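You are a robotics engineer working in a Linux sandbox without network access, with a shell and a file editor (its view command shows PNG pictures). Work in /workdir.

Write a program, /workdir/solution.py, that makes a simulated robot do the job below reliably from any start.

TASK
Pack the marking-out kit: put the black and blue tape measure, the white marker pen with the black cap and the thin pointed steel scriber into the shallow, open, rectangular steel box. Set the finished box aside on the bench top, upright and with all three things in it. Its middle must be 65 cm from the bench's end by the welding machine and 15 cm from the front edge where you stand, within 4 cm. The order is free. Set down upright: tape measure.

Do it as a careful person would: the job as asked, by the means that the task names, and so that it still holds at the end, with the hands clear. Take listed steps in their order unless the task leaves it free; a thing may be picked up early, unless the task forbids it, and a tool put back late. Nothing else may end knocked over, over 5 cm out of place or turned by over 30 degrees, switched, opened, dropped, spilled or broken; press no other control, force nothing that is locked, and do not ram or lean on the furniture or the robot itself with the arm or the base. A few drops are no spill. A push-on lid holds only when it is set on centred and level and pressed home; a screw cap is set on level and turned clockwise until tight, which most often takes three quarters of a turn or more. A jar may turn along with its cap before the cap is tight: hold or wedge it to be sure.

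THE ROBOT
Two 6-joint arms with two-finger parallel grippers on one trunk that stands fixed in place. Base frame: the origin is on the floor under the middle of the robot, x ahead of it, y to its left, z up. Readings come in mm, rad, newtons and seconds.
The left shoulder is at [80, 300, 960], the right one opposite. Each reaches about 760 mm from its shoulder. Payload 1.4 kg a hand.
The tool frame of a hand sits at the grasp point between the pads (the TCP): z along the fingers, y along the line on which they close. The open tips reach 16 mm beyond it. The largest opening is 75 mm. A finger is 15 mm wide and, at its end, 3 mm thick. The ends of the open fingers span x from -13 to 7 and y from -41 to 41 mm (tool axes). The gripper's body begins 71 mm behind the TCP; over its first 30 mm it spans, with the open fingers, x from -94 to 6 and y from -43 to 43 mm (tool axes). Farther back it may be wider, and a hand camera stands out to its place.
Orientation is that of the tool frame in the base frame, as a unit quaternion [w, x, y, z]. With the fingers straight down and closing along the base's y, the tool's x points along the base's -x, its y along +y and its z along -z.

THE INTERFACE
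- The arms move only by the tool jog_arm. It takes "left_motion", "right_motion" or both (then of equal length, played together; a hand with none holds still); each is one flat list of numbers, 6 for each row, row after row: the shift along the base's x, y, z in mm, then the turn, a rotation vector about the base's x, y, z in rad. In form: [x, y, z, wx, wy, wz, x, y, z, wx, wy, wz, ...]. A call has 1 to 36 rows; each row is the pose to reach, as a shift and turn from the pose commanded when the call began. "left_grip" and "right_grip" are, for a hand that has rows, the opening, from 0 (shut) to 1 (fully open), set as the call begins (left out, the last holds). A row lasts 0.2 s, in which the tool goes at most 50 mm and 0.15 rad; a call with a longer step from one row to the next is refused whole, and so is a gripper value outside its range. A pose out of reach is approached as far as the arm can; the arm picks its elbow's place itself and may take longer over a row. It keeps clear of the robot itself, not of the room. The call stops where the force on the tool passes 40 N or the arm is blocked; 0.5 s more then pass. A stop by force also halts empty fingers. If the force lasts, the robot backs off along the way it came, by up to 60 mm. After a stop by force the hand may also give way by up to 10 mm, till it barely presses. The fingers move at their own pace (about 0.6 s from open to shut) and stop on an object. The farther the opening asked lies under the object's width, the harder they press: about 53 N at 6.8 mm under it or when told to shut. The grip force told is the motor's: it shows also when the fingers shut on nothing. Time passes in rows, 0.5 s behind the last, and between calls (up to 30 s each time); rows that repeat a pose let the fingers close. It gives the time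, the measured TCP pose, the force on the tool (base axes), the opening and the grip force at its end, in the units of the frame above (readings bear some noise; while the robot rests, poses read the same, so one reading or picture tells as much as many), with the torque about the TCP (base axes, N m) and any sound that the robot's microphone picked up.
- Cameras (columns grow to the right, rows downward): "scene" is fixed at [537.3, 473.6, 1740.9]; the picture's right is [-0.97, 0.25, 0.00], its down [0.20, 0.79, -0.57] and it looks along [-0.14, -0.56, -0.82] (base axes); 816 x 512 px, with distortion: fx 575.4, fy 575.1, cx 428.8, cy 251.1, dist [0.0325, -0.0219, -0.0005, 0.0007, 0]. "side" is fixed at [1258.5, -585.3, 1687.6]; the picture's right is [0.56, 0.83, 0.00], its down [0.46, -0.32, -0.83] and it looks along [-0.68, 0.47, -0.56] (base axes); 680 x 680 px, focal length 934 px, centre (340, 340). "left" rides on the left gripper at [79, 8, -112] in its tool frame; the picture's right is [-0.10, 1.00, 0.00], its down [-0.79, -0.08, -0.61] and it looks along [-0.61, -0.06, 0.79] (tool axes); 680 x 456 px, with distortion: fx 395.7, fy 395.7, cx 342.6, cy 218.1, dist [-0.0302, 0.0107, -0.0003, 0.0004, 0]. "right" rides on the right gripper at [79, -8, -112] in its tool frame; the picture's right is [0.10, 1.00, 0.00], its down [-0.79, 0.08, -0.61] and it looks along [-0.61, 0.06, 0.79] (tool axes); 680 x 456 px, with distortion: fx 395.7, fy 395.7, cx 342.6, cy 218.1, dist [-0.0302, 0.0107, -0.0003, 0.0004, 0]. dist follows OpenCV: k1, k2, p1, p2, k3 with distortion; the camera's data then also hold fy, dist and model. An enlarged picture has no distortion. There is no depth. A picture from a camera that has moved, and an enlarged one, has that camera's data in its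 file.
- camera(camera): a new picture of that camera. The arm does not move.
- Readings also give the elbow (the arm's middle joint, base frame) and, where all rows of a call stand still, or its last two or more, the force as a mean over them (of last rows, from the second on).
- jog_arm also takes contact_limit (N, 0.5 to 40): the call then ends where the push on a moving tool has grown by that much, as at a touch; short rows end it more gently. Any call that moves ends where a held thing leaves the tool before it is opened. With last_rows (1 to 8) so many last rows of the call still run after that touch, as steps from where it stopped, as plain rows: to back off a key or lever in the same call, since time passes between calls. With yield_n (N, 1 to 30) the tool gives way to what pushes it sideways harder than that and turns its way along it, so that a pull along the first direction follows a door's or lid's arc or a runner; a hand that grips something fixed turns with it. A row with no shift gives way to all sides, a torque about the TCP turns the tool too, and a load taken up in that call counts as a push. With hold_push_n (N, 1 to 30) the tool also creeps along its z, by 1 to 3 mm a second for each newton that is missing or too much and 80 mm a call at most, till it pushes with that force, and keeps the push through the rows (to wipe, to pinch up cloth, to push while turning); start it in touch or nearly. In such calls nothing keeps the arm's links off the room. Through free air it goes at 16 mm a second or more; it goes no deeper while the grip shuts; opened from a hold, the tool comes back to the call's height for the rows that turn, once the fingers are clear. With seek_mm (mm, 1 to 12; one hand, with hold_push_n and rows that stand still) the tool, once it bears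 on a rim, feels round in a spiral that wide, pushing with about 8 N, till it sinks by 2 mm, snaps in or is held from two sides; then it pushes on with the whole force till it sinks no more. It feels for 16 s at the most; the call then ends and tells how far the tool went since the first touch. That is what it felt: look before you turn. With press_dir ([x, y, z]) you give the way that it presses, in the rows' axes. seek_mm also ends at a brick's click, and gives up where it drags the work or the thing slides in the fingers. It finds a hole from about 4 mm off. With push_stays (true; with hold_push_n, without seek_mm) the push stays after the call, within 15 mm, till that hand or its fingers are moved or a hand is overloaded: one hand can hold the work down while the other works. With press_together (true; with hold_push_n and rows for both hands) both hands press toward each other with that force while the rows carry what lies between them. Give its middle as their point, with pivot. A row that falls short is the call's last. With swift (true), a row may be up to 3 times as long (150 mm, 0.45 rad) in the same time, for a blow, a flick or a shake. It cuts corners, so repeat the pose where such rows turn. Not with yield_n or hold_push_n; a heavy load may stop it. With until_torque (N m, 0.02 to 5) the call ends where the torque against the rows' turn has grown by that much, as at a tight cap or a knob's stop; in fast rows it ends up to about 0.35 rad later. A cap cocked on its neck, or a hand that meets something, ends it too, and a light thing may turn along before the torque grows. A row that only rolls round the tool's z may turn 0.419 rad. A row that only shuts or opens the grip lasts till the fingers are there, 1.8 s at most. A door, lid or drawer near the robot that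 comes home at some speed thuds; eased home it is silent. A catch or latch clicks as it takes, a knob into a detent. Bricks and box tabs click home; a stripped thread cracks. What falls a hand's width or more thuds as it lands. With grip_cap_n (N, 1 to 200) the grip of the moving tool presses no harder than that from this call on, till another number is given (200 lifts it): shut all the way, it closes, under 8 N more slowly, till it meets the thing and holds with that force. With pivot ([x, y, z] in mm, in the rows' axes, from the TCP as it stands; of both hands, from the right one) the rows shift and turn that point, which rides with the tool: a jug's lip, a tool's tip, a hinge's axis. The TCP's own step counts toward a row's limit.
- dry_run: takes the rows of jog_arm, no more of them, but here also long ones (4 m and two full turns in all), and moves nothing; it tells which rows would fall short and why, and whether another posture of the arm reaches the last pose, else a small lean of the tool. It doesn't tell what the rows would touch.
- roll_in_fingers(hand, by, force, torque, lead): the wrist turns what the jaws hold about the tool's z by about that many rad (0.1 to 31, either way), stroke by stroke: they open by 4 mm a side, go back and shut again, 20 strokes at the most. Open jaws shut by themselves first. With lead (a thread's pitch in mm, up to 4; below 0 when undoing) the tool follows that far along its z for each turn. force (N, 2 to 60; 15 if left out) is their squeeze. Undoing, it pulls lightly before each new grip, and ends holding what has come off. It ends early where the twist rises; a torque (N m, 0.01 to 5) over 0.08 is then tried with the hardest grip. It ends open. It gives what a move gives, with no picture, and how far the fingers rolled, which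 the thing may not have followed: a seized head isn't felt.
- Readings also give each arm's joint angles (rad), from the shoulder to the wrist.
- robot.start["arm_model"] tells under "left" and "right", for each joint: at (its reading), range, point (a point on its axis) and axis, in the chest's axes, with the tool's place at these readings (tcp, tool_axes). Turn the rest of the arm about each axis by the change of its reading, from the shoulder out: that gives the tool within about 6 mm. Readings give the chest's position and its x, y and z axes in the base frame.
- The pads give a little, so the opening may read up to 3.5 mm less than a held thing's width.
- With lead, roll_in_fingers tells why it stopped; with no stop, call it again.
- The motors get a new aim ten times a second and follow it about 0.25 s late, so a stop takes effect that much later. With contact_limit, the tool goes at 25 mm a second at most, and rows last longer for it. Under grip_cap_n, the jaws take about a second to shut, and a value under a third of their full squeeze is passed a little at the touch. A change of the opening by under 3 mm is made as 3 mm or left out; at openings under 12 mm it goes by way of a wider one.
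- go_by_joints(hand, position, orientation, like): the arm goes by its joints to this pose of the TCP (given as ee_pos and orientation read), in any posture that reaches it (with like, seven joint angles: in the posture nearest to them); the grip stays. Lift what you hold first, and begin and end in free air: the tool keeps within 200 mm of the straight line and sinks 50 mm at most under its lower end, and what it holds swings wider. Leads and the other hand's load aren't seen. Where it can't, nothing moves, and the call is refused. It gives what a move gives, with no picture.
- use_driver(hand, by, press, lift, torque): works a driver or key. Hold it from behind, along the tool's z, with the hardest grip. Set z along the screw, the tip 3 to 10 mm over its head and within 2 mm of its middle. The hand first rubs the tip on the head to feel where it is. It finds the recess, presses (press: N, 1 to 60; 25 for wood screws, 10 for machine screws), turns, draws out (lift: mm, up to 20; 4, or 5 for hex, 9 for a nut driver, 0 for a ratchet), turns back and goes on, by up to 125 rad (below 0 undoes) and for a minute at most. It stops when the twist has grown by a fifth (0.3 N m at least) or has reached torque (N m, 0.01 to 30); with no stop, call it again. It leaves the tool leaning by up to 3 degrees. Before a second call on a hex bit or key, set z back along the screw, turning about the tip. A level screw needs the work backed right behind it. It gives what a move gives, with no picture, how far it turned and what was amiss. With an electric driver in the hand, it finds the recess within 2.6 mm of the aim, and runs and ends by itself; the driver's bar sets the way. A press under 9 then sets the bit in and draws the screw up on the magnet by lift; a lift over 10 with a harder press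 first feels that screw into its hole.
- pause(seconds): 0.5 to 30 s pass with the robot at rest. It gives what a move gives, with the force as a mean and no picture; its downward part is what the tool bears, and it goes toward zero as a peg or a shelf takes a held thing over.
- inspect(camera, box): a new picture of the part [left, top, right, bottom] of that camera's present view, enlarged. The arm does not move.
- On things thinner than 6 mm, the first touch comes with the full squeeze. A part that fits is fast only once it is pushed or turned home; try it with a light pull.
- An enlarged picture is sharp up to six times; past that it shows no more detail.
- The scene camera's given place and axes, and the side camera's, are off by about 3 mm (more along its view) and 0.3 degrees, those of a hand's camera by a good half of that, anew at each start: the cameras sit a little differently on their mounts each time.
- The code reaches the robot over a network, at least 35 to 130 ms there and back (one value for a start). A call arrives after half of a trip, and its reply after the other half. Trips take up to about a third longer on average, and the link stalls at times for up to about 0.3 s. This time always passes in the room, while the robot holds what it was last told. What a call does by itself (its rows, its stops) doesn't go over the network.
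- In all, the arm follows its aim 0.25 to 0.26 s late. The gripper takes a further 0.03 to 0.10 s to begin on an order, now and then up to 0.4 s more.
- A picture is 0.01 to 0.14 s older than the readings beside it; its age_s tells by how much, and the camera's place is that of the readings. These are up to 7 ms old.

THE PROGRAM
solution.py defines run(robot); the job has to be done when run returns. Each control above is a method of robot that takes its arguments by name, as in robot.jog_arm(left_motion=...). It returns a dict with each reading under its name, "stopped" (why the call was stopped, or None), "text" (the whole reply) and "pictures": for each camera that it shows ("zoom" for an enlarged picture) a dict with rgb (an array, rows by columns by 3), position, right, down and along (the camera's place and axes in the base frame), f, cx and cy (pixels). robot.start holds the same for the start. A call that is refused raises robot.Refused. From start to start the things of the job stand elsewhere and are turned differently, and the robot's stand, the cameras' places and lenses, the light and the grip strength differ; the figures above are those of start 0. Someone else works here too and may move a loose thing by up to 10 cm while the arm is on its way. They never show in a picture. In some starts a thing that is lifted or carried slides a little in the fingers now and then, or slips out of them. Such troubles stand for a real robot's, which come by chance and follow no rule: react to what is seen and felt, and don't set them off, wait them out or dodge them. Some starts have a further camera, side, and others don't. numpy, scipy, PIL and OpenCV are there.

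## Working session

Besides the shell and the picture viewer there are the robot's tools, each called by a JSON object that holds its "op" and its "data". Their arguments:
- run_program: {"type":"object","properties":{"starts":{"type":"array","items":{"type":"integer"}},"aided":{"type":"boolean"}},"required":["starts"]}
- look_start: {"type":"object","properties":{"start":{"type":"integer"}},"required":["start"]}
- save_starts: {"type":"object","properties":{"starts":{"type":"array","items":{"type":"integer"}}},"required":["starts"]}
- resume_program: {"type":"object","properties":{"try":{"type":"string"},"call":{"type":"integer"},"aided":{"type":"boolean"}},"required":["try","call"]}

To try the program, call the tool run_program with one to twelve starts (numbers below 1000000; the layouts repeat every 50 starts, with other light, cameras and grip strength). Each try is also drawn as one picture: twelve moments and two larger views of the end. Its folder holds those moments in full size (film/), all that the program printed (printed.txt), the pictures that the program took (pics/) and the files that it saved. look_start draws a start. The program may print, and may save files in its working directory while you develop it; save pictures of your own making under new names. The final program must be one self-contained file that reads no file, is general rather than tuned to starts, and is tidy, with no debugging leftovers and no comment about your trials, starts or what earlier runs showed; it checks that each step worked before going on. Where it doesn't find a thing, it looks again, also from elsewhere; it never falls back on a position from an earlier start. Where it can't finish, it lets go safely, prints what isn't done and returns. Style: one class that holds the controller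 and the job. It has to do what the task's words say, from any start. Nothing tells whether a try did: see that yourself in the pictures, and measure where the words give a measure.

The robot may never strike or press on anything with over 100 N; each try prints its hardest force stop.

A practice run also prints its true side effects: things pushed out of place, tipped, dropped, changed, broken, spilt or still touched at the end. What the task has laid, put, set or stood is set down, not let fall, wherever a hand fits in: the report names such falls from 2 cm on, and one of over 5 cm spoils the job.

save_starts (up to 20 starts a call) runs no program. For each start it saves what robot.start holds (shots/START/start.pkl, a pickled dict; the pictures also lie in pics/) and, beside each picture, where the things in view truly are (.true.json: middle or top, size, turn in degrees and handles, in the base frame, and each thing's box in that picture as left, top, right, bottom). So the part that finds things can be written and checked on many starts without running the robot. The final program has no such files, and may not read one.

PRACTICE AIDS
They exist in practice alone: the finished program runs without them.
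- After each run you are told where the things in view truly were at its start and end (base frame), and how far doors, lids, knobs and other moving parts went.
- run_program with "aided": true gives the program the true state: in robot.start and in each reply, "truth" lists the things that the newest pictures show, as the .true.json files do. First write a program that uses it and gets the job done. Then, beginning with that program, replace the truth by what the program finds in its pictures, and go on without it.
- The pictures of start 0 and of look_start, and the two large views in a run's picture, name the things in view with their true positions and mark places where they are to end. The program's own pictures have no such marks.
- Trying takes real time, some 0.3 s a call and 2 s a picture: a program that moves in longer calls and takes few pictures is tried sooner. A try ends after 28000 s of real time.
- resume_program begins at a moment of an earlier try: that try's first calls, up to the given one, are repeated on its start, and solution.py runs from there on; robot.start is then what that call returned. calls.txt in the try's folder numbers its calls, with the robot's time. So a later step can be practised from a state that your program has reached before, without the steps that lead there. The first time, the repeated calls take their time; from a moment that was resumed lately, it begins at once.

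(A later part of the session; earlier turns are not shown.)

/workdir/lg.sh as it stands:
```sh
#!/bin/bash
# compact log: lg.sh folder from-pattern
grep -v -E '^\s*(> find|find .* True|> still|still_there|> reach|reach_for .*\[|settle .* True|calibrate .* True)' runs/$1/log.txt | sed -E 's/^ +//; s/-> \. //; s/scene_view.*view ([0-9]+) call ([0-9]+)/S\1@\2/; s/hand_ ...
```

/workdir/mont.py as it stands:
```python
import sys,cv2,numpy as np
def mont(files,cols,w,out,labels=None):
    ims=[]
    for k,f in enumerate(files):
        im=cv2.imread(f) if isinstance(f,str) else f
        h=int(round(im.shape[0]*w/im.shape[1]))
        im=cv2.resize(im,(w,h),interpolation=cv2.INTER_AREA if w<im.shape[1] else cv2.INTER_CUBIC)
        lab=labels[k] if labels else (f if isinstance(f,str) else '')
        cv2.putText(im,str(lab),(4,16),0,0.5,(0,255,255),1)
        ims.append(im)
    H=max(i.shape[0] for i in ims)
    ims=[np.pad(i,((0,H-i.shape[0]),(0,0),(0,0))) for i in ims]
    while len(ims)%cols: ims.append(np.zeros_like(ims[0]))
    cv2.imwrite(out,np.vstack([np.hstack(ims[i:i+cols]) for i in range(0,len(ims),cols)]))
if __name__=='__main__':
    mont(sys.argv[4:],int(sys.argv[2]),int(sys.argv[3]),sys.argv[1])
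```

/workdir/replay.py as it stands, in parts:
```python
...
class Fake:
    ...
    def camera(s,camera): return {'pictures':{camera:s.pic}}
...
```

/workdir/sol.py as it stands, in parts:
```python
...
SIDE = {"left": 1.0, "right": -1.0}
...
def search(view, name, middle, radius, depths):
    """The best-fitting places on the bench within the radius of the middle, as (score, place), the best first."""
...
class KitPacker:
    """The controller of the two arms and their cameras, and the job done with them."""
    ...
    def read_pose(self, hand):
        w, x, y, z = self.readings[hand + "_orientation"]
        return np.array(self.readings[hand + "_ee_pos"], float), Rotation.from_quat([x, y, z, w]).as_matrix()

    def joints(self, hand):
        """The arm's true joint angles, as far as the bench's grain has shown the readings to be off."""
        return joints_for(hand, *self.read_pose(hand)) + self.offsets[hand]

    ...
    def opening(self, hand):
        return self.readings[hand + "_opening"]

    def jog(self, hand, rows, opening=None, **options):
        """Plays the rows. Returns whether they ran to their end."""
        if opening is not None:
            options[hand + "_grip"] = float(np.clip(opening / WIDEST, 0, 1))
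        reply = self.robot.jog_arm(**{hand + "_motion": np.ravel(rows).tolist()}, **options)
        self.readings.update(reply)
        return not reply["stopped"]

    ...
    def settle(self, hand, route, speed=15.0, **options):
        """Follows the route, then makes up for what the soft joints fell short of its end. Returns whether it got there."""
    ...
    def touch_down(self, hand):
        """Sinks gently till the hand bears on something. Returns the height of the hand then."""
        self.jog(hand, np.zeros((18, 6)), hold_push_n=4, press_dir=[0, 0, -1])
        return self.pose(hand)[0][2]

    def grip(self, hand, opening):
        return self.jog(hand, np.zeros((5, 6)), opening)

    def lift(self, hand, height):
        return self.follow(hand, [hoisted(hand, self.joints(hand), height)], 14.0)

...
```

View /workdir/v/a.png

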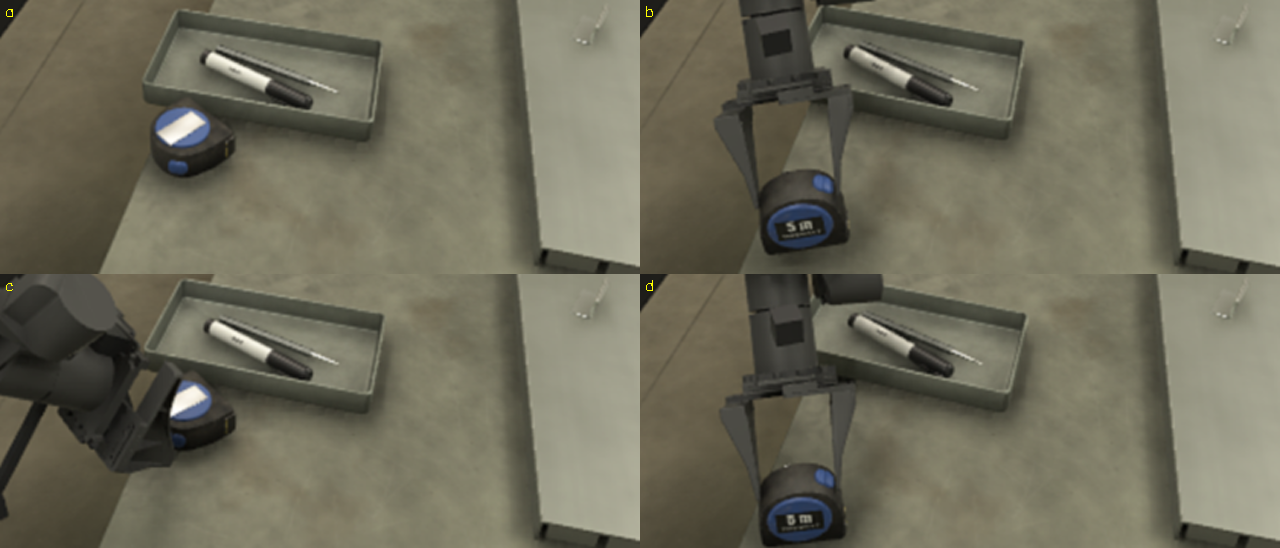

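View /workdir/v/b.png

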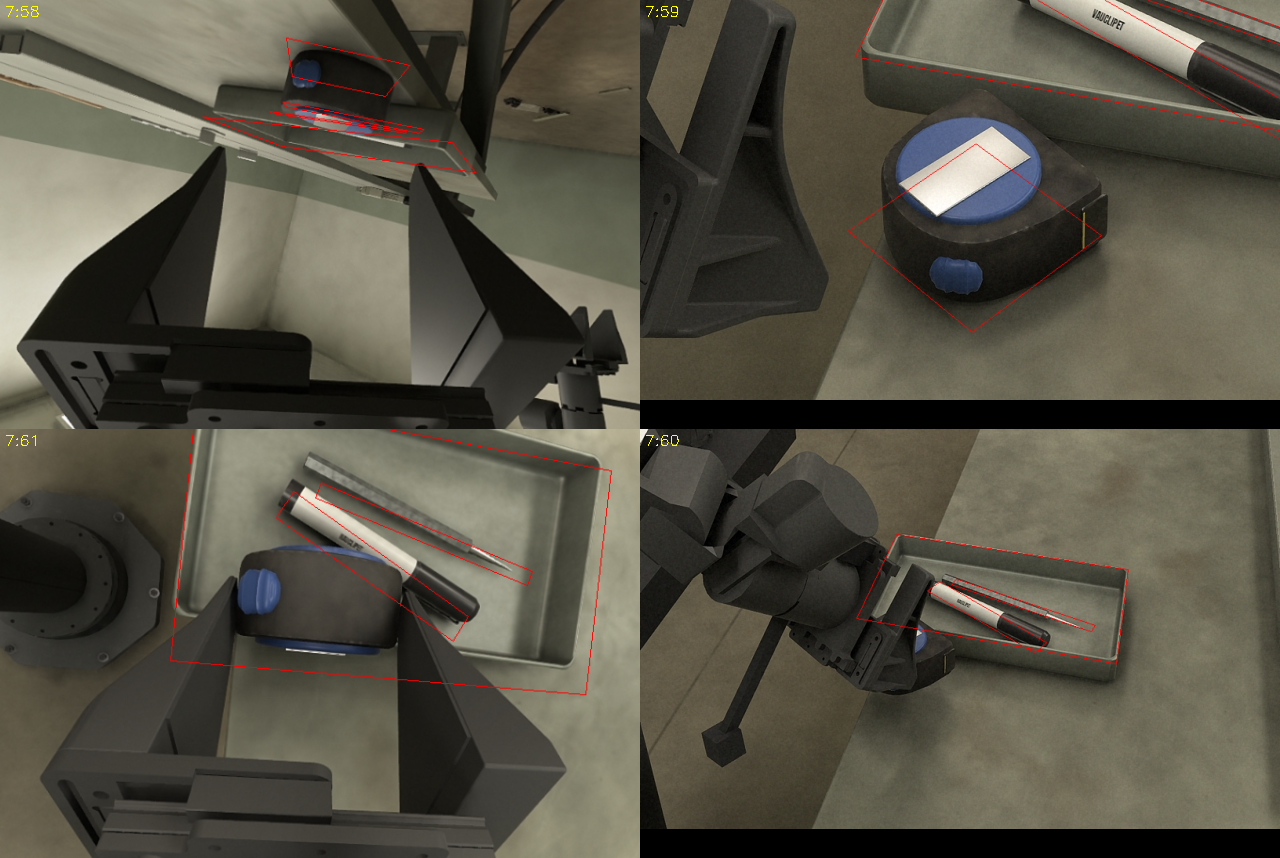

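```bash
cd /workdir; for r in runs/013*; do echo $r $(grep -c '> carry' $r/log.txt) carries; grep -E 'STOP|SOUND' $r/log.txt | sed -E 's/^ +//' | cut -c1-110; done; ./lg.sh 013_start104 '> pack scriber' 800 | head -30
```

```text
runs/013_start104 9 carries
STOP 53 stopped in row 2 (left hand): the force on the tool changed by as much as was asked; the commanded pos
STOP 83 stopped in row 3 (left hand): the force on the tool changed by as much as was asked; the commanded pos
STOP 119 stopped in row 5 (right hand): the force on the tool changed by as much as was asked; the commanded p
runs/013_start108 6 carries
STOP 55 stopped in row 3 (left hand): the force on the tool changed by as much as was asked; the commanded pos
STOP 146 stopped in row 6 (right hand): the force on the tool changed by as much as was asked; the commanded p
runs/013_start109 7 carries
STOP 46 stopped in row 3 (left hand): the force on the tool changed by as much as was asked; the commanded pos
runs/013_start110 4 carries
runs/013_start111 12 carries
STOP 50 stopped in row 2 (left hand): the force on the tool changed by as much as was asked; the commanded pos
STOP 190 stopped in row 8 (right hand): the held thing left the tool; the commanded pose is now the measured o
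runs/013_start114 3 carries
STOP 46 stopped in row 3 (left hand): the force on the tool changed by as much as was asked; the commanded pos
STOP 73 stopped in row 4 (left hand): the force on the tool changed by as much as was asked; the commanded pos
STOP 102 stopped in row 4 (right hand): the force on the tool changed by as much as was asked; the commanded p
runs/013_start3 3 carries
STOP 50 stopped in row 2 (left hand): the force on the tool changed by as much as was asked; the commanded pos
runs/013_start7 12 carries
STOP 51 stopped in row 5 (left hand): the force on the tool changed by as much as was asked; the commanded pos
STOP 78 stopped in row 5 (left hand): the held thing left the tool; the commanded pose is now the measured one
STOP 140 stopped in row 8 (right hand): the held thing left the tool; the commanded pose is now the measured o
STOP 271 stopped in row 4 (right hand): the force on the tool changed by as much as was asked; the commanded p
STOP 362 stopped in row 7 (right hand): the held thing left the tool; the commanded pose is now the measured o
STOP 383 stopped in row 5 (right hand): the force on the tool changed by as much as was asked; the commanded p
STOP 399 stopped in row 11 (right hand): the held thing left the tool; the commanded pose is now the measured 
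STOP 463 stopped in row 9 (left hand): the held thing left the tool; the commanded pose is now the measured on
> pack scriber call 28|S18@29|c box r130 0.84 0.78 0.77 [514.3, -105.4, 0.2] err [-3.0, 3.0, -0.0] z915|S19@30|c scriber r130 0.84 0.66 0.42 [528.3, 269.0, 1.2] err [-4.0, 3.0, -0.0] z905|S20@31|c tape r130 1.00 0.76 0.60f rival 0.60 [527.1, -295.3, 0.7] err [-4.0, 4.0, -0.0] z933|S21@32|c marker r130 0.80 0.74 0.65 [611.7, 118.2, 2.7] err [-0.0, 0.0, 1.0] z909
plan scriber 903.00 [528.3, 269.0, 1.2] cost 1.6 left pick 0.9 tilt 41 ahead -10 open 42 put [543.9, -100.4, 5.8]
> carry scriber . call 32|Hl22@34|refined scriber 0.69 [-11.6, -23.0, 0.7]|S23@35|refined scriber 0.83 [0.15, -3.49, 1.38]|grip left 42.00 -> True F [2.5, -0.5, 1.1] open 42.0 call 36|touch [0.37, 0.07, 1.7] F [6.6, -2.7, 5.0]|grip left 0.00 -> True F [3.5, -2.1, 3.9] open 7.5 call 45|calibrate left -> False [-0.3, -3.0, 4.5, -2.5, 0.3, 0.1]|Hl24@48|refined box 0.59 [9.0, -10.1, 3.6]|S25@49|refined box 0.85 [0.1, -0.59, 0.4]
STOP 53 stopped in row 2 (left hand): the force on the tool changed by as much as was asked; the commanded pose now lies on the row's line, as far along as the tool got|settle left -> False miss [-0.1, -0.4, 36.3]|touch [0.8, -2.1, 11.9] F [4.4, -4.5, 3.4]|set_down -> True |grip left 21.00 -> True F [0.8, -0.6, 1.0] open 21.5 call 55|carry scriber -> None |S26@58|c box r130 0.85 0.78 0.75 [514.3, -105.4, 0.2] err [-3.0, 3.0, 0.0] z915|Hr27@60|c scriber r70 0.66 0.64 0.59 [607.7, -89.3, 1.8] err [60.0, 22.0, -50.0] z908|S28@62|c scriber r130 0.83 0.79 0.67 [535.6, -102.0, 2.6] err [-12.0, 9.0, 0.0] z908|pack scriber -> True 
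> pack marker call 62|S29@63|c box r130 0.85 0.78 0.76 [514.3, -105.4, 0.2] err [-3.0, 3.0, 0.0] z915|S30@64|c marker r130 0.80 0.74 0.64 [611.7, 118.2, 2.7] err [-0.0, 0.0, 1.0] z909|S31@65|c tape r130 1.00 0.71 0.60f rival 0.60 [527.1, -295.3, 0.7] err [-4.0, 4.0, -0.0] z933
plan marker 903.00 [611.7, 118.2, 2.7] cost 2.0 left pick 0.8 tilt 35 ahead -10 open 52 put [470.0, -113.2, 2.7]
> carry marker . call 65|Hl32@67|refined marker 0.88 [-8.7, 5.2, -0.7]|grip left 52.00 -> True F [-2.2, 0.7, -0.5] open 52.0 call 68|touch [1.42, -1.5, 4.83] F [4.4, 0.1, 6.7]|grip left 0.00 -> True F [3.0, -0.5, 5.7] open 15.5 call 74|Hl33@77|refined box 0.57 [7.4, 6.8, -3.6]|S34@78|refined box 0.85 [0.1, -0.59, 0.0]
STOP 83 stopped in row 3 (left hand): the force on the tool changed by as much as was asked; the commanded pose now lies on the row's line, as far along as the tool got|settle left -> False miss [0.1, 0.1, 36.8]|touch [1.6, -1.9, 8.1] F [5.4, -5.9, 5.5]|set_down -> True |grip left 30.00 -> True F [-2.9, 2.1, 1.0] open 30.5 call 85|carry marker -> None |S35@88|c box r130 0.84 0.79 0.77 [514.3, -105.4, 0.2] err [-3.0, 3.0, -0.0] z915|Hr36@90|c marker r70 0.91 0.47 0.42 [451.1, -116.2, 2.7] err [-17.0, 2.0, 3.0] z913|pack marker -> True 
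> pack tape call 90|S37@92|c box r130 0.84 0.79 0.76 [514.3, -105.4, 0.2] err [-3.0, 3.0, 0.0] z915|S38@93|c tape r130 1.00 0.71 0.60f rival 0.60 [527.1, -295.3, 0.7] err [-4.0, 4.0, 1.0] z933
plan tape 903.00 [527.1, -295.3, 0.7] cost 1.3 right pick 1.0 tilt 41 ahead 0 open 52 put [569.9, -75.3, 5.9]
> carry tape . call 93|Hr39@95|refined tape 0.62 [-3.7, -6.6, -8.8]|grip right 52.00 -> True F [0.2, -1.2, 1.3] open 52.0 call 96|grip right 0.00 -> True F [-0.6, 0.2, 1.4] open 32.0 call 104|calibrate right -> False [-0.1, 2.1, -3.7, 5.8, 0.2, -2.0]|Hr40@107|refined box 0.37 [-9.9, 6.3, -7.6]|S41@108|refined box 0.76 [7.6, 16.5, 1.2]|set_down -> False |S42@110|c box r130 0.84 0.84 0.83 [515.8, -243.5, 3.2] err [6.0, 0.0, 1.0] z915
plan tape 903.00 [527.1, -295.3, 0.7] cost 1.3 right pick 1.0 tilt 41 ahead 0 open 52 put [574.4, -219.7, 5.8]|calibrate right -> False [-0.1, 2.1, -3.7, 5.8, 0.2, -2.0]|Hr43@112|refined box 0.63 [-12.5, -10.5, 3.6]|S44@113|refined box 0.84 [-9.0, 0.0, -0.8]
STOP 119 stopped in row 5 (right hand): the force on the tool changed by as much as was asked; the commanded pose now lies on the row's line, as far along as the tool got|settle right -> False miss [5.6, -1.1, 20.6]|touch [6.1, -1.2, 34.2] F [4.7, 1.2, 5.4]|set_down -> False |S45@123|c box r130 0.64 0.62 0.59 [505.7, -234.4, 3.0] err [-4.0, 21.0, -11.0] z915|calibrate right -> False [-0.1, 2.1, -3.7, 5.8, 0.2, -2.0]|Hr46@124|c box r130 0.55 0.55 0.55 [501.5, -236.2, 2.7] err [-9.0, 19.0, -29.0] z915
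plan tape 900.00 [527.1, -295.3, 0.7] cost 2.8 right pick 1.0 tilt 41 ahead 0 open 52 put [505.0, -400.0, 5.9]|settle right -> False miss [11.8, -3.2, 22.9]|touch [12.5, -3.5, 36.8] F [-4.0, 2.7, 4.9]|set_down -> False |S47@133|c box r130 0.54 0.46 0.37 [449.8, -225.8, 2.1] err [-49.0, 115.0, -49.0] z915|calibrate right -> False [-0.1, 2.1, -3.7, 5.8, 0.2, -2.0]|Hr48@134|c box r130 0.50 0.47 0.38 [418.5, -188.6, 1.8] err [-81.0, 152.0, -65.0] z915
plan tape 900.00 [527.1, -295.3, 0.7] cost 2.8 right pick 1.0 tilt 41 ahead 0 open 52 put [505.0, -400.0, 5.9]|settle right -> False miss [10.9, -2.3, 22.8]|touch [11.6, -2.5, 36.8] F [-4.9, 2.5, 4.6]|set_down -> False |S49@144|c box r130 0.52 0.42 0.37 [455.5, -230.1, 2.1] err [-46.0, 113.0, -47.0] z915|calibrate right -> False [-0.1, 2.1, -3.7, 5.8, 0.2, -2.0]|Hr50@145|c box r130 0.48 0.46 0.36 [417.9, -191.9, 1.8] err [-84.0, 151.0, -62.0] z915
plan tape 900.00 [527.1, -295.3, 0.7] cost 2.8 right pick 1.0 tilt 41 ahead 0 open 52 put [505.0, -400.0, 5.9]
> let_go right call 145|touch [9.1, 78.7, 41.9] F [-2.3, -1.7, 4.1]|grip right 42.20 -> True F [0.1, -1.0, 2.8] open 42.2 call 147|let_go right -> None |carry tape -> None |S51@150|c box r130 0.88 0.88 0.80 [500.5, -336.5, 2.9] err [-5.0, 3.0, 0.0] z915|Hr52@152|c tape r70 0.72 0.60 0.58 rival 0.55 [508.6, -323.6, 0.6] err [-2.0, 1.0, 0.0] z937|pack tape -> True 
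> set_aside call 152|S53@154|c box r130 0.88 0.85 0.82 [500.5, -336.5, 2.9] err [-5.0, 3.0, 1.0] z915
> shift_box [505.0, -204.0] call 154|calibrate right -> False [-0.3, 2.1, -3.9, 4.2, 0.2, -1.4]|Hr54@156|refined box 0.77 [1.6, -7.6, -0.4]|grip right 32.00 -> True F [-5.9, 1.9, -3.5] open 32.2 call 157|settle right -> False miss [-0.3, -1.0, -9.5]|reach_for right box 32.00 -> None |shift_box [505.0, -204.0] -> True |S55@164|c box r130 0.88 0.85 0.82 [500.5, -336.5, 2.9] err [-5.0, 3.0, 1.0] z915
> shift_box [505.0, -204.0] call 164|calibrate right -> False [-0.3, 2.1, -3.9, 4.2, 0.2, -1.4]|Hr56@166|refined box 0.72 [2.36, -3.52, 0.4]|grip right 32.00 -> True F [-4.8, 1.9, -2.2] open 31.8 call 167|grip right 0.00 -> True F [-6.3, 1.2, -1.9] open 2.8 call 172|grip right 32.00 -> True F [-1.7, -2.3, -0.9] open 31.8 call 176|shift_box [505.0, -204.0] -> True |S57@179|c box r130 0.82 0.80 0.79 [505.1, -203.4, 2.9] err [-4.0, -0.0, 0.0] z915|set_aside -> True 
> pack scriber call 179|S58@180|c box r130 0.84 0.80 0.77 [504.8, -199.1, 2.9] err [-4.0, 4.0, 0.0] z915|Hr59@182|c scriber r70 0.39 0.29 0.26 [501.2, -244.2, 3.0] err [-61.0, -90.0, 2.0] z908|S60@184|c scriber r130 0.47 0.37 0.30 [613.2, -172.8, 6.1] err [51.0, -19.0, 0.0] z908|Hr61@186|c scriber r160 0.30 0.28 0.27 [407.0, -175.3, 1.4] err [-155.0, -21.0, -87.0] z908|Hr62@188|c scriber r160 0.40 0.36 0.34 [501.1, -244.6, 3.0] err [-61.0, -91.0, 1.0] z908|S63@190|c scriber r620 0.51 0.48 0.34 [429.8, 587.3, -0.0] err [-132.0, 741.0, 12.0] z908|S64@191|c scriber r40 0.60 0.37 0.22 [437.8, 592.3, -0.0] err [-124.0, 746.0, 11.0] z908|S65@192|c scriber r40 0.57 0.57 0.20 [653.5, 593.0, -0.0] err [92.0, 747.0, 10.0] z908|S66@193|c scriber r40 0.32 0.30 0.29 [397.4, -279.6, 0.8] err [-165.0, -1
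plan scriber 903.00 [495.8, 469.0, 3.1] -> None 
plan scriber 900.00 [495.8, 469.0, 3.1] cost 3.1 left pick 0.3 tilt 10 ahead -10 open 42 put [455.0, 480.0, 1.7]
> carry scriber . call 216|Hl77@218|refined scriber 0.61 [-9.6, 1.9, 1.7]|grip left 42.00 -> True F [0.5, -0.2, 1.5] open 42.0 call 219|touch [1.47, 0.99, 4.41] F [4.7, 2.6, 6.1]|grip left 0.00 -> True F [4.3, 2.8, 5.8] open 0.0 call 226|grip left 42.00 -> True F [4.9, 4.2, 6.3] open 41.8 call 227|carry scriber -> None |S78@230|c box r130 0.84 0.80 0.79 [504.8, -199.1, 2.9] err [-4.0, 4.0, -0.0] z915|S79@231|c scriber r130 0.60 0.50 0.44 [438.2, 592.9, -0.0] err [-124.0, 747.0, 10.0] z908|Hl80@233|c scriber r160 0.63 0.61 0.60 [470.2, 470.5, -0.0] err [-92.0, 624.0, 11.0] z908|Hl81@235|c scriber r160 0.65 0.65 0.63 [415.8, 601.7, 0.0] err [-146.0, 756.0, 12.0] z908
plan scriber 903.00 [481.4, 469.5, 3.2] -> None 
plan scriber 900.00 [481.4, 469.5, 3.2] cost 3.0 left pick 0.3 tilt 10 ahead 10 open 42 put [455.0, 480.0, 1.7]
> carry scriber . call 235|Hl82@237|refined scriber 0.55 [17.5, 4.8, 0.0]|S83@238|refined scriber 0.14 [6.33, 4.99, -1.38]|reach_for left scriber 42.00 -> None |carry scriber -> None |S84@240|c box r130 0.84 0.80 0.79 [504.8, -199.1, 2.9] err [-4.0, 4.0, -0.0] z915|S85@241|c scriber r130 0.59 0.54 0.49 [438.2, 592.9, -0.0] err [-124.0, 747.0, 10.0] z908|Hl86@243|c scriber r160 0.64 0.62 0.61 [644.6, 470.0, -0.0] err [83.0, 624.0, 11.0] z908|Hl87@245|c scriber r160 0.73 0.68 0.67 [484.6, 469.4, 3.2] err [-77.0, 623.0, 13.0] z908
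plan scriber 903.00 [484.6, 469.4, 3.2] -> None 
plan scriber 900.00 [484.6, 469.4, 3.2] cost 3.1 left pick 0.3 tilt 10 ahead 10 open 42 put [455.0, 480.0, 1.7]|pack scriber -> False 
> pack marker call 245|S88@247|c box r130 0.84 0.80 0.78 [504.8, -199.1, 2.9] err [-4.0, 4.0, -0.0] z915|Hr89@249|c marker r70 0.91 0.64 0.44 [432.3, -184.9, 1.9] err [-5.0, 5.0, 1.0] z914|pack marker -> True 
```

```bash
cd /workdir; python3 vw.py 3 500 013_start104:39,40,41,42,43,44,45,47,51
```

```text
(no output)
```

View /workdir/v/a.png

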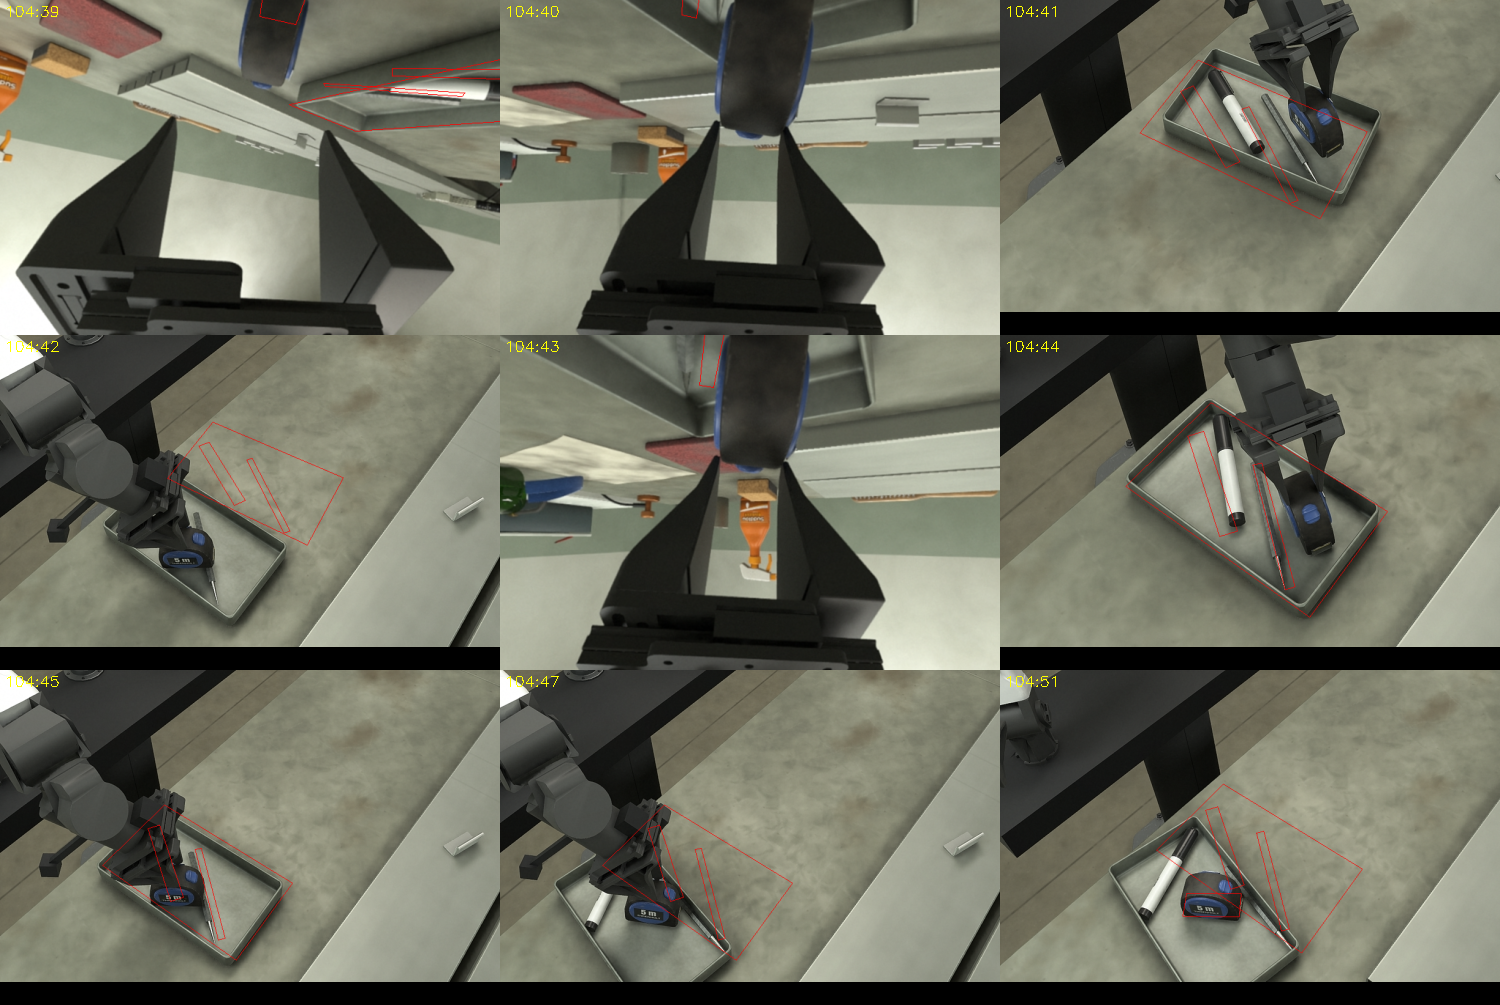

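```bash
cd /workdir; for r in 013_start3 013_start108 013_start109 013_start110 013_start111 013_start114; do echo $r; ./lg.sh $r '> pack tape' 1500 | grep -E '^(> carry|plan|STOP)' | sed -E 's/ F \[[^]]*\]//g; s/stopped in row.*(asked|tool);[^|]*/\1/' | cut -c1-520; done
```

```text
013_start3
plan tape 903.00 [592.6, -185.4, 0.6] cost 2.1 right pick 0.7 tilt 28 ahead 0 open 52 put [425.3, -142.2, 6.3]
> carry tape . call 90|Hr36@92|refined tape 0.89 [-2.52, 0.39, -1.95]|grip right 52.00 -> True open 52.0 call 93|grip right 0.00 -> True open 32.0 call 98|Hr37@101|refined box 0.77 [-4.8, 7.2, -0.8]|touch [0.04, 0.36, 6.92]|set_down -> True |grip right 43.00 -> True open 42.8 call 106|carry tape -> None |S38@109|c box r130 0.86 0.77 0.72 [444.7, -63.1, 1.6] err [-0.0, 1.0, -0.0] z915|Hr39@111|c tape r70 0.76 0.62 0.57 rival 0.52 [429.1, -139.6, -0.0] err [2.0, 1.0, 0.0] z937|pack tape -> True 
013_start108
plan tape 903.00 [438.3, -251.3, 2.4] cost 1.2 right pick 0.4 tilt 10 ahead 0 open 52 put [441.5, -112.8, 2.7]
> carry tape . call 128|Hr59@130|refined tape 0.94 [3.96, 1.15, -5.84]|grip right 52.00 -> True open 52.0 call 131|grip right 0.00 -> True open 31.9 call 139|Hr60@142|refined box 0.84 [1.18, 1.26, 1.2]
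STOP 146 asked|settle right -> False miss [-2.49, -0.96, 3.01]|touch [-3.75, -1.59, -2.97]|set_down -> True |grip right 43.00 -> True open 42.6 call 148|carry tape -> None |S61@151|c box r130 0.83 0.71 0.61 [449.3, -37.9, 1.6] err [-9.0, -2.0, -0.0] z915|Hr62@153|c tape r70 0.88 0.58f 0.58 rival 0.58 [437.7, -114.8, 2.6] err [-6.0, -3.0, -2.0] z937|pack tape -> True 
013_start109
plan tape 903.00 [527.2, -270.7, 1.2] cost 0.6 right pick 0.5 tilt 20 ahead 0 open 52 put [457.4, -99.2, 6.5]
> carry tape . call 137|Hr56@139|refined tape 0.70 [0.88, 1.23, -5.84]|grip right 52.00 -> True open 52.1 call 140|grip right 0.00 -> True open 31.7 call 150|Hr57@153|refined box 0.86 [-2.4, 0.61, -0.8]|touch [0.71, 0.57, 4.07]|set_down -> True |grip right 43.00 -> True open 42.7 call 161|carry tape -> None |S58@164|c box r130 0.84 0.78 0.56 [450.6, -24.1, 1.6] err [1.0, -4.0, -1.0] z915|Hr59@166|c tape r70 0.91 0.64 0.57 rival 0.55 [453.6, -95.2, 0.2] err [-3.0, -3.0, -0.0] z937|pack tape -> True 
013_start110
plan tape 903.00 [584.1, -255.9, 0.7] cost 0.6 right pick 0.6 tilt 28 ahead 0 open 52 put [414.0, -43.5, 6.0]
> carry tape . call 85|Hr36@87|refined tape 0.72 [-8.2, -7.3, -1.9]|grip right 52.00 -> True open 52.1 call 88|settle right -> False miss [-0.2, 0.2, -8.1]|grip right 52.00 -> True open 52.1 call 95|carry tape -> None |S37@98|c box r130 0.84 0.80 0.79 [416.3, 31.4, 1.5] err [-2.0, -1.0, -1.0] z915|S38@99|c tape r130 0.99 0.71f 0.70 rival 0.71 [584.1, -255.9, 0.7] err [-1.0, -2.0, -1.0] z933
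plan tape 903.00 [584.1, -255.9, 0.7] cost 0.6 right pick 0.6 tilt 28 ahead 0 open 52 put [414.0, -43.5, 6.0]
> carry tape . call 99|Hr39@101|refined tape 0.83 [-1.26, -0.19, 5.84]|grip right 52.00 -> True open 52.1 call 102|grip right 0.00 -> True open 31.9 call 110|Hr40@113|refined box 0.54 [-4.18, 0.73, -0.4]|S41@114|refined box 0.88 [3.62, 0.49, 0.0]|touch [1.3, 0.9, 14.7]|set_down -> True |grip right 43.00 -> True open 42.9 call 122|carry tape -> None |S42@125|c box r130 0.84 0.81 0.79 [416.3, 31.4, 1.5] err [-2.0, -1.0, -1.0] z915|Hr43@127|c tape r70 0.89 0.59f 0.59 rival 0.59 [417.7, -39.3, 2.9] err [-1.0, 3.0, -0.0
013_start111
plan tape 903.00 [603.2, -267.3, 0.5] cost 0.8 right pick 0.8 tilt 28 ahead 0 open 52 put [538.8, -128.7, 6.3]
> carry tape . call 178|Hr66@180|refined tape 0.71 [-8.3, -6.4, -4.9]|grip right 52.00 -> True open 52.1 call 181|grip right 0.00 -> True open 31.8 call 188
STOP 190 tool|set_down -> False 
plan tape 903.00 [580.4, -194.9, -0.0] cost 1.8 right pick 1.8 tilt 28 ahead 0 open 75 put [537.6, -129.1, 6.3]
> carry tape . call 195|Hr69@197|refined tape 0.73 [4.25, -1.51, 1.95]|grip right 75.00 -> True open 74.9 call 198|grip right 0.00 -> True open 34.3 call 209|Hr70@212|refined box 0.44 [8.6, 5.0, -1.2]|S71@213|refined box 0.35 [-11.2, 10.4, -7.6]|set_down -> False |S72@215|c box r130 0.76 0.73 0.72 [546.3, -66.4, 1.6] err [2.0, 5.0, -0.0] z928
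plan tape 903.00 [580.4, -194.9, -0.0] cost 1.8 right pick 1.8 tilt 28 ahead 0 open 75 put [536.1, -141.4, 6.0]|calibrate right -> False [1.0, -1.3, 1.9, -1.1, 0.0, 1.1]|Hr73@217|refined box 0.46 [3.58, 0.59, 2.01]|S74@218|refined box 0.38 [-2.3, 10.3, -0.8]|set_down -> False |S75@220|c box r130 0.82 0.75 0.75 [547.3, -23.0, 1.3] err [2.0, 0.0, -0.0] z915
plan tape 903.00 [580.4, -194.9, -0.0] cost 1.8 right pick 1.8 tilt 28 ahead 0 open 75 put [504.2, -74.4, 1.3]|Hr76@222|refined box 0.23 [3.35, 3.48, -2.41]|S77@223|refined box 0.45 [-7.3, 3.0, 0.0]|set_down -> False |S78@225|c box r130 0.86 0.76 0.75 [510.0, 26.0, 1.0] err [3.0, 4.0, -1.0] z915
plan tape 900.00 [580.4, -194.9, -0.0] cost 3.4 right pick 1.8 tilt 28 ahead 0 open 75 put [538.0, -200.0, 0.3]|settle right -> False miss [4.0, 1.6, 16.2]|touch [8.6, 2.6, 29.3]|set_down -> False |S79@234|c box r130 0.86 0.76 0.71 [510.0, 26.0, 1.0] err [3.0, 4.0, -1.0] z915
plan tape 900.00 [580.4, -194.9, -0.0] cost 3.4 right pick 1.8 tilt 28 ahead 0 open 75 put [538.0, -200.0, 0.3]
plan tape 903.00 [565.9, -206.0, 0.1] cost 3.2 right pick 0.6 tilt 28 ahead 0 open 52 put [490.5, -49.3, 5.8]
> carry tape . call 240|Hr82@242|refined tape 0.76 [6.3, -2.4, -8.8]|grip right 52.00 -> True open 52.1 call 243|grip right 0.00 -> True open 31.8 call 252|Hr83@255|refined box 0.60 [1.33, 0.04, 4.01]|S84@256|refined box 0.87 [-0.52, 0.3, 0.0]|settle right -> False miss [-0.6, 0.1, 9.7]|touch [-4.51, -2.16, -0.26]|set_down -> True |grip right 43.00 -> True open 43.0 call 262|carry tape -> None |S85@265|c box r130 0.86 0.75 0.62 [510.5, 25.7, 1.0] err [4.0, 4.0, -1.0] z915|Hr86@267|c tape r70 0.94 0.65 0.63 rival 0.
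013_start114
plan tape 903.00 [473.6, -338.4, 1.1] cost 0.9 right pick 0.5 tilt 20 ahead 0 open 52 put [524.4, -141.1, 6.6]
> carry tape . call 83|Hr35@85|refined tape 0.80 [1.77, -0.93, -3.9]|grip right 52.00 -> True open 52.1 call 86|grip right 0.00 -> True open 31.8 call 93|Hr36@96|refined box 0.57 [-3.79, 0.57, 1.6]|S37@97|refined box 0.90 [0.0, 0.0, 0.0]
STOP 102 asked|settle right -> False miss [-6.1, -1.7, 36.2]|touch [-7.9, -2.1, 4.8]|set_down -> True |grip right 43.00 -> True open 43.0 call 104|carry tape -> None |S38@107|c box r130 0.89 0.85 0.79 [495.1, -71.3, 2.1] err [2.0, 2.0, 0.0] z915|Hr39@109|c tape r70 0.90 0.64 0.61 rival 0.53 [517.3, -146.5, 0.3] err [3.0, -1.0, 2.0] z937|pack tape -> True 
```

```bash
cd /workdir; python3 vw.py 4 400 013_start3:36,37 013_start110:39,40,41 013_start114:35,36,37 013_start111:66,67,68,69,70,71,72,74
```

```text
(no output)
```

View /workdir/v/a.png

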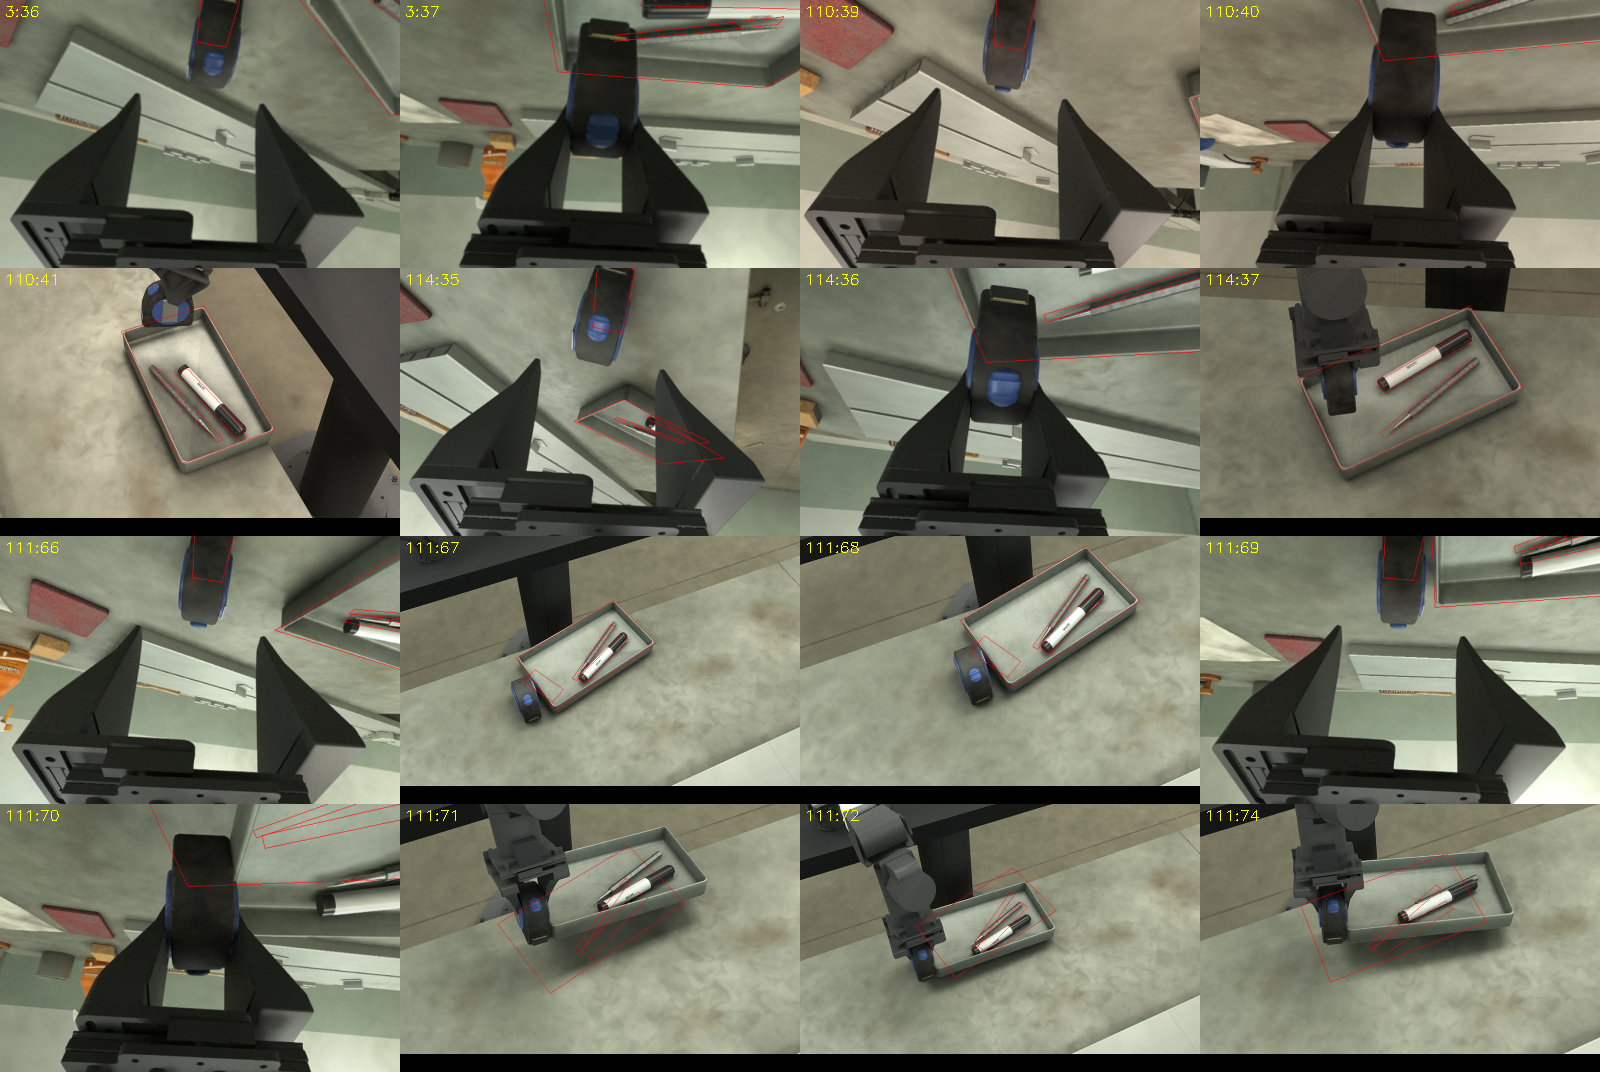

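```bash
cd /workdir; for r in runs/013*; do echo $r; python3 - $r <<'EOF'
import sys,re
L=[l.strip() for l in open(sys.argv[1]+'/log.txt')]
o=''
for l in L:
    if l.startswith('plan') and 'cost' in l: p=re.search(r'(left|right).*tilt (-?\d+) ahead (-?\d+)',l); pl='%s t%s a%s'%(p[1][0],p[2],p[3])
    if l.startswith('> carry'): o+='\n  '+l.split(' .')[0][8:]+' '+pl+' @'+l.split()[-1]+': '
    if l.startswith('> shift'): o+='\n  box: '
    if l.startswith('touch '): o+='T%.0f '%float(re.findall(r'-?[\d.]+',l)[2])
    if re.match(r'grip \w+ 0.00',l): o+='G%s@%s '%(l.split()[-3],l.split()[-1])
    if 'left the tool' in l: o+='SLIP@%s r%s '%(l.split()[1],l.split()[5])
    if l.startswith('set_down'): o+='ok ' if 'True' in l else 'no '
    if l.startswith('still_there') and 'None' in l: o+='gone '
    if l.startswith('settle') and 'False' in l and 'asked' not in prev: o+='S%.0f '%float(re.findall(r'-?[\d.]+',l)[-1])
    prev=l
print(o[1:])
EOF
done
```

```text
runs/013_start104
  scriber l t41 a-10 @32: T2 G7.5@45 T12 ok 
  marker l t35 a-10 @65: T5 G15.5@74 T8 ok 
  tape r t41 a0 @93: G32.0@104 gone no T34 no S23 T37 no S23 T37 no T42 
  box: S-10 
  box: G2.8@172 
  scriber l t10 a-10 @216: T4 G0.0@226 
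  scriber l t10 a10 @235: gone 
  scriber l t10 a-10 @261: T3 G0.0@274 
  scriber l t10 a-10 @283: T3 G0.0@295 
  scriber l t10 a-10 @318: T3 G0.0@326 
  scriber l t10 a-10 @335: T3 G0.0@346 
runs/013_start108
  scriber l t20 a-10 @33: T-3 G7.4@44 gone no T2 ok 
  marker l t50 a-10 @66: gone 
  marker l t50 a-10 @73: S-11 
  marker l t50 a-10 @87: gone 
  marker l t50 a-10 @94: T-8 G15.6@104 gone no T0 ok 
  tape r t10 a0 @128: G31.9@139 T-3 ok 
  box: G2.9@166 
runs/013_start109
  scriber l t10 a-10 @32: T-1 G7.7@41 T3 ok 
  marker r t41 a-30 @57: S-9 
  marker r t41 a-30 @71: S-9 
  marker r t41 a-30 @85: S-9 
  marker r t41 a-30 @98: S-8 
  marker r t41 a-30 @111: T-0 G15.6@121 T2 ok 
  tape r t20 a0 @137: G31.7@150 T4 ok 
  box: G2.9@176 
runs/013_start110
  scriber l t10 a-10 @32: T-5 G7.6@43 T-2 ok 
  marker l t35 a-10 @60: T-4 G15.6@68 T2 ok 
  tape r t28 a0 @85: S-8 
  tape r t28 a0 @99: G31.9@110 T15 ok 
  box: G2.7@139 
runs/013_start111
  scriber l t35 a-10 @32: T3 G8.0@44 T11 ok 
  marker l t50 a-10 @61: S16 
  marker l t50 a-10 @73: S13 
  marker l t50 a-10 @85: S-11 
  marker l t50 a-10 @101: S24 
  marker l t50 a-10 @113: S26 
  marker l t50 a-10 @124: S20 
  marker l t50 a-10 @135: S11 
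  marker l t50 a-10 @146: T6 G15.4@158 T10 ok 
  tape r t28 a0 @178: G31.8@188 SLIP@190 r8 no 
  tape r t28 a0 @195: G34.3@209 gone no gone no gone no S16 T29 no T32 
  tape r t28 a0 @240: G31.8@252 S10 T-0 ok 
  box: G2.8@277 
runs/013_start114
  scriber l t28 a-10 @32: T1 G7.3@41 T3 ok 
  marker l t28 a10 @57: T0 G15.4@65 T4 ok 
  tape r t20 a0 @83: G31.8@93 T5 ok 
  box: G2.8@123 
runs/013_start3
  scriber l t28 a-10 @32: T-2 G7.5@42 T-4 ok 
  marker l t41 a10 @61: T-6 G15.2@70 T4 ok 
  tape r t28 a0 @90: G32.0@98 T7 ok 
  box: G2.8@121 
runs/013_start7
  scriber l t35 a-10 @32: T-4 G8.2@42 T-5 ok 
  marker l t50 a-55 @62: T-14 G15.3@73 SLIP@78 r5 S0 no 
  marker r t50 a-55 @91: gone 
  marker r t50 a-55 @98: T8 G15.1@108 T5 ok 
  tape r t35 a0 @127: G31.9@138 SLIP@140 r8 no 
  fallen tape r t-40 a0 @148: G68.8@160 T19 no S11 T24 no S13 T26 no S15 T28 no T-12 T-12 
  fallen tape r t-40 a0 @216: G68.2@228 S8 T22 no S10 T24 no S9 T22 no T21 no T-12 T-14 
  fallen tape r t-40 a0 @282: G67.6@296 S8 T21 no S12 T25 no S11 T24 no S16 T29 no T-12 T-15 
  fallen tape r t-40 a0 @350: G67.0@361 SLIP@362 r7 
  fallen tape r t-40 a0 @367: G66.0@376 T26 no S11 T25 no SLIP@399 r11 no 
  box: G2.9@414 
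  fallen tape l t-40 a0 @424: G69.6@437 T11 ok 
  tape l t28 a0 @452: G31.6@461 SLIP@463 r9 no 
  box: S7 
  box: G2.9@492 
  box: G2.9@512 
  box: G2.9@530 
  box: G2.9@549 
  box: 
```

```bash
cd /workdir; cat > src/dev_slide.py <<'EOF'


def run(robot):
    import types
    j=KitPacker.__new__(KitPacker); j.robot=robot; j.readings=dict(robot.start); j.offsets={h:np.zeros(6) for h in SIDE}
    h='right'
    def look(tag):
        r=robot.camera(camera=h); t=[x for x in r.get('truth') or [] if x['name']=='tape measure' and 'centre' in x]
        p,F=j.read_pose(h)
        print(tag,p.round(1),j.opening(h),t and (np.round(t[0]['centre']),((np.array(t[0]['centre'])-p)@F).round(1)))
        r=robot.camera(camera='scene'); t=[x for x in r.get('truth') or [] if x['name']=='tape measure' and 'centre' in x]
        print('   ',t and (np.round(t[0]['centre']),((np.array(t[0]['centre'])-p)@F).round(1)))
    look('gripped')
    j.lift(h,55); look('lifted')
    for k in range(3):
        j.jog(h,np.c_[np.zeros(6),np.linspace(0,-60,7)[1:]*(-1)**k,np.zeros((6,4))]); look('moved')
EOF
cat sol.py src/dev_slide.py > solution.py; grep -n -E '^10[0-9] ' runs/013_start104/calls.txt
```

```text
100:100 200.7 s jog_arm
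101:101 202.0 s jog_arm
102:102 203.6 s jog_arm
103:103 204.9 s jog_arm
104:104 206.7 s jog_arm
105:105 208.6 s jog_arm
106:106 212.2 s jog_arm
107:107 212.2 s camera
108:108 212.4 s inspect
109:109 216.0 s jog_arm
```

{"op": "resume_program", "data": {"try": "013_start104", "call": 104, "aided": true}}

```text
start 104: the program ran to its end; ended at 214 s after 14 calls; force stops 0; side effects: tape measure is still touched; picture: runs/014_start104/film.png
truly, at the start (base frame, mm): tape measure middle [531.0, -299.0, 933.0], turned 38.0 degrees; steel tray top [517.0, -108.0, 903.0], turned -170.0 degrees; scriber middle [532.0, 266.0, 905.0], turned 69.0 degrees; steel tray middle [517.0, -108.0, 915.0], turned -170.0 degrees; marker pen middle [612.0, 118.0, 909.0], turned 155.0 degrees; front strip on the welding bench top [500.0, -120.0, 900.0], turned -90.0 degrees
truly, at the end (base frame, mm): tape measure middle [519.0, -356.0, 934.0], turned 38.0 degrees; steel tray top [517.0, -108.0, 903.0], turned -170.0 degrees; scriber middle [548.0, -111.0, 908.0], turned -29.0 degrees; steel tray middle [517.0, -108.0, 915.0], turned -170.0 degrees; marker pen middle [468.0, -118.0, 913.0], turned 153.0 degrees; front strip on the welding bench top [500.0, -120.0, 900.0], turned -90.0 degrees; scouring pad middle [770.0, -380.0, 905.0], turned -5.0 degrees; cotton rag middle [762.0, -582.0, 901.0], its own corners [[637.0, -484.0, 901.0], [663.0, -701.0, 901.0], [879.0, -677.0, 901.0], [856.0, -460.0, 901.0]], 100% lying open
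gripped [ 527.4 -300.3  948. ] 32.0 (array([ 530., -297.,  934.]), array([ 6.7,  1.5, 12.9]))
    (array([ 530., -297.,  934.]), array([ 6.7,  1.5, 12.9]))
lifted [ 520.9 -300.7  985.5] 31.2 (array([ 524., -298.,  934.]), array([34.4,  4.7, 38.2]))
    (array([ 524., -298.,  934.]), array([34.4,  4.7, 38.2]))
moved [ 515.5 -358.4  984.9] 31.2 (array([ 518., -353.,  934.]), array([32.9,  6.8, 38.7]))
    (array([ 518., -353.,  934.]), array([32.9,  6.8, 38.7]))
moved [ 520.6 -304.4  985.5] 31.2 (array([ 523., -303.,  934.]), array([35.3,  4. , 37.4]))
    (array([ 523., -303.,  934.]), array([35.3,  4. , 37.4]))
moved [ 516.8 -360.9  985.2] 31.2 (array([ 519., -356.,  934.]), array([33.3,  6.5, 38.8]))
    (array([ 519., -356.,  934.]), array([33.3,  6.5, 38.8]))
```

```bash
cd /workdir; cat > src/dev_slide.py <<'EOF'


def run(robot):
    import types
    j=KitPacker.__new__(KitPacker); j.robot=robot; j.readings=dict(robot.start); j.offsets={h:np.zeros(6) for h in SIDE}
    h='right'
    def look(tag):
        r=robot.camera(camera='scene'); t=[x for x in r.get('truth') or [] if x['name']=='tape measure' and 'centre' in x]
        p,F=j.read_pose(h)
        print(tag,p.round(1),j.opening(h),j.readings[h+'_gripper_force'],np.round(j.readings[h+'_ft_force'],1),t and (np.round(t[0]['centre']),((np.array(t[0]['centre'])-p)@F).round(1)))
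    look('gripped'); q=j.joints(h)
    for rep in range(3):
        for k in range(4):
            j.lift(h,15); look('lifted')
        j.touch_down(h); j.grip(h,52); j.settle(h,[q]); j.grip(h,0); look('gripped')
EOF
cat sol.py src/dev_slide.py > solution.py
```

```text
(no output)
```

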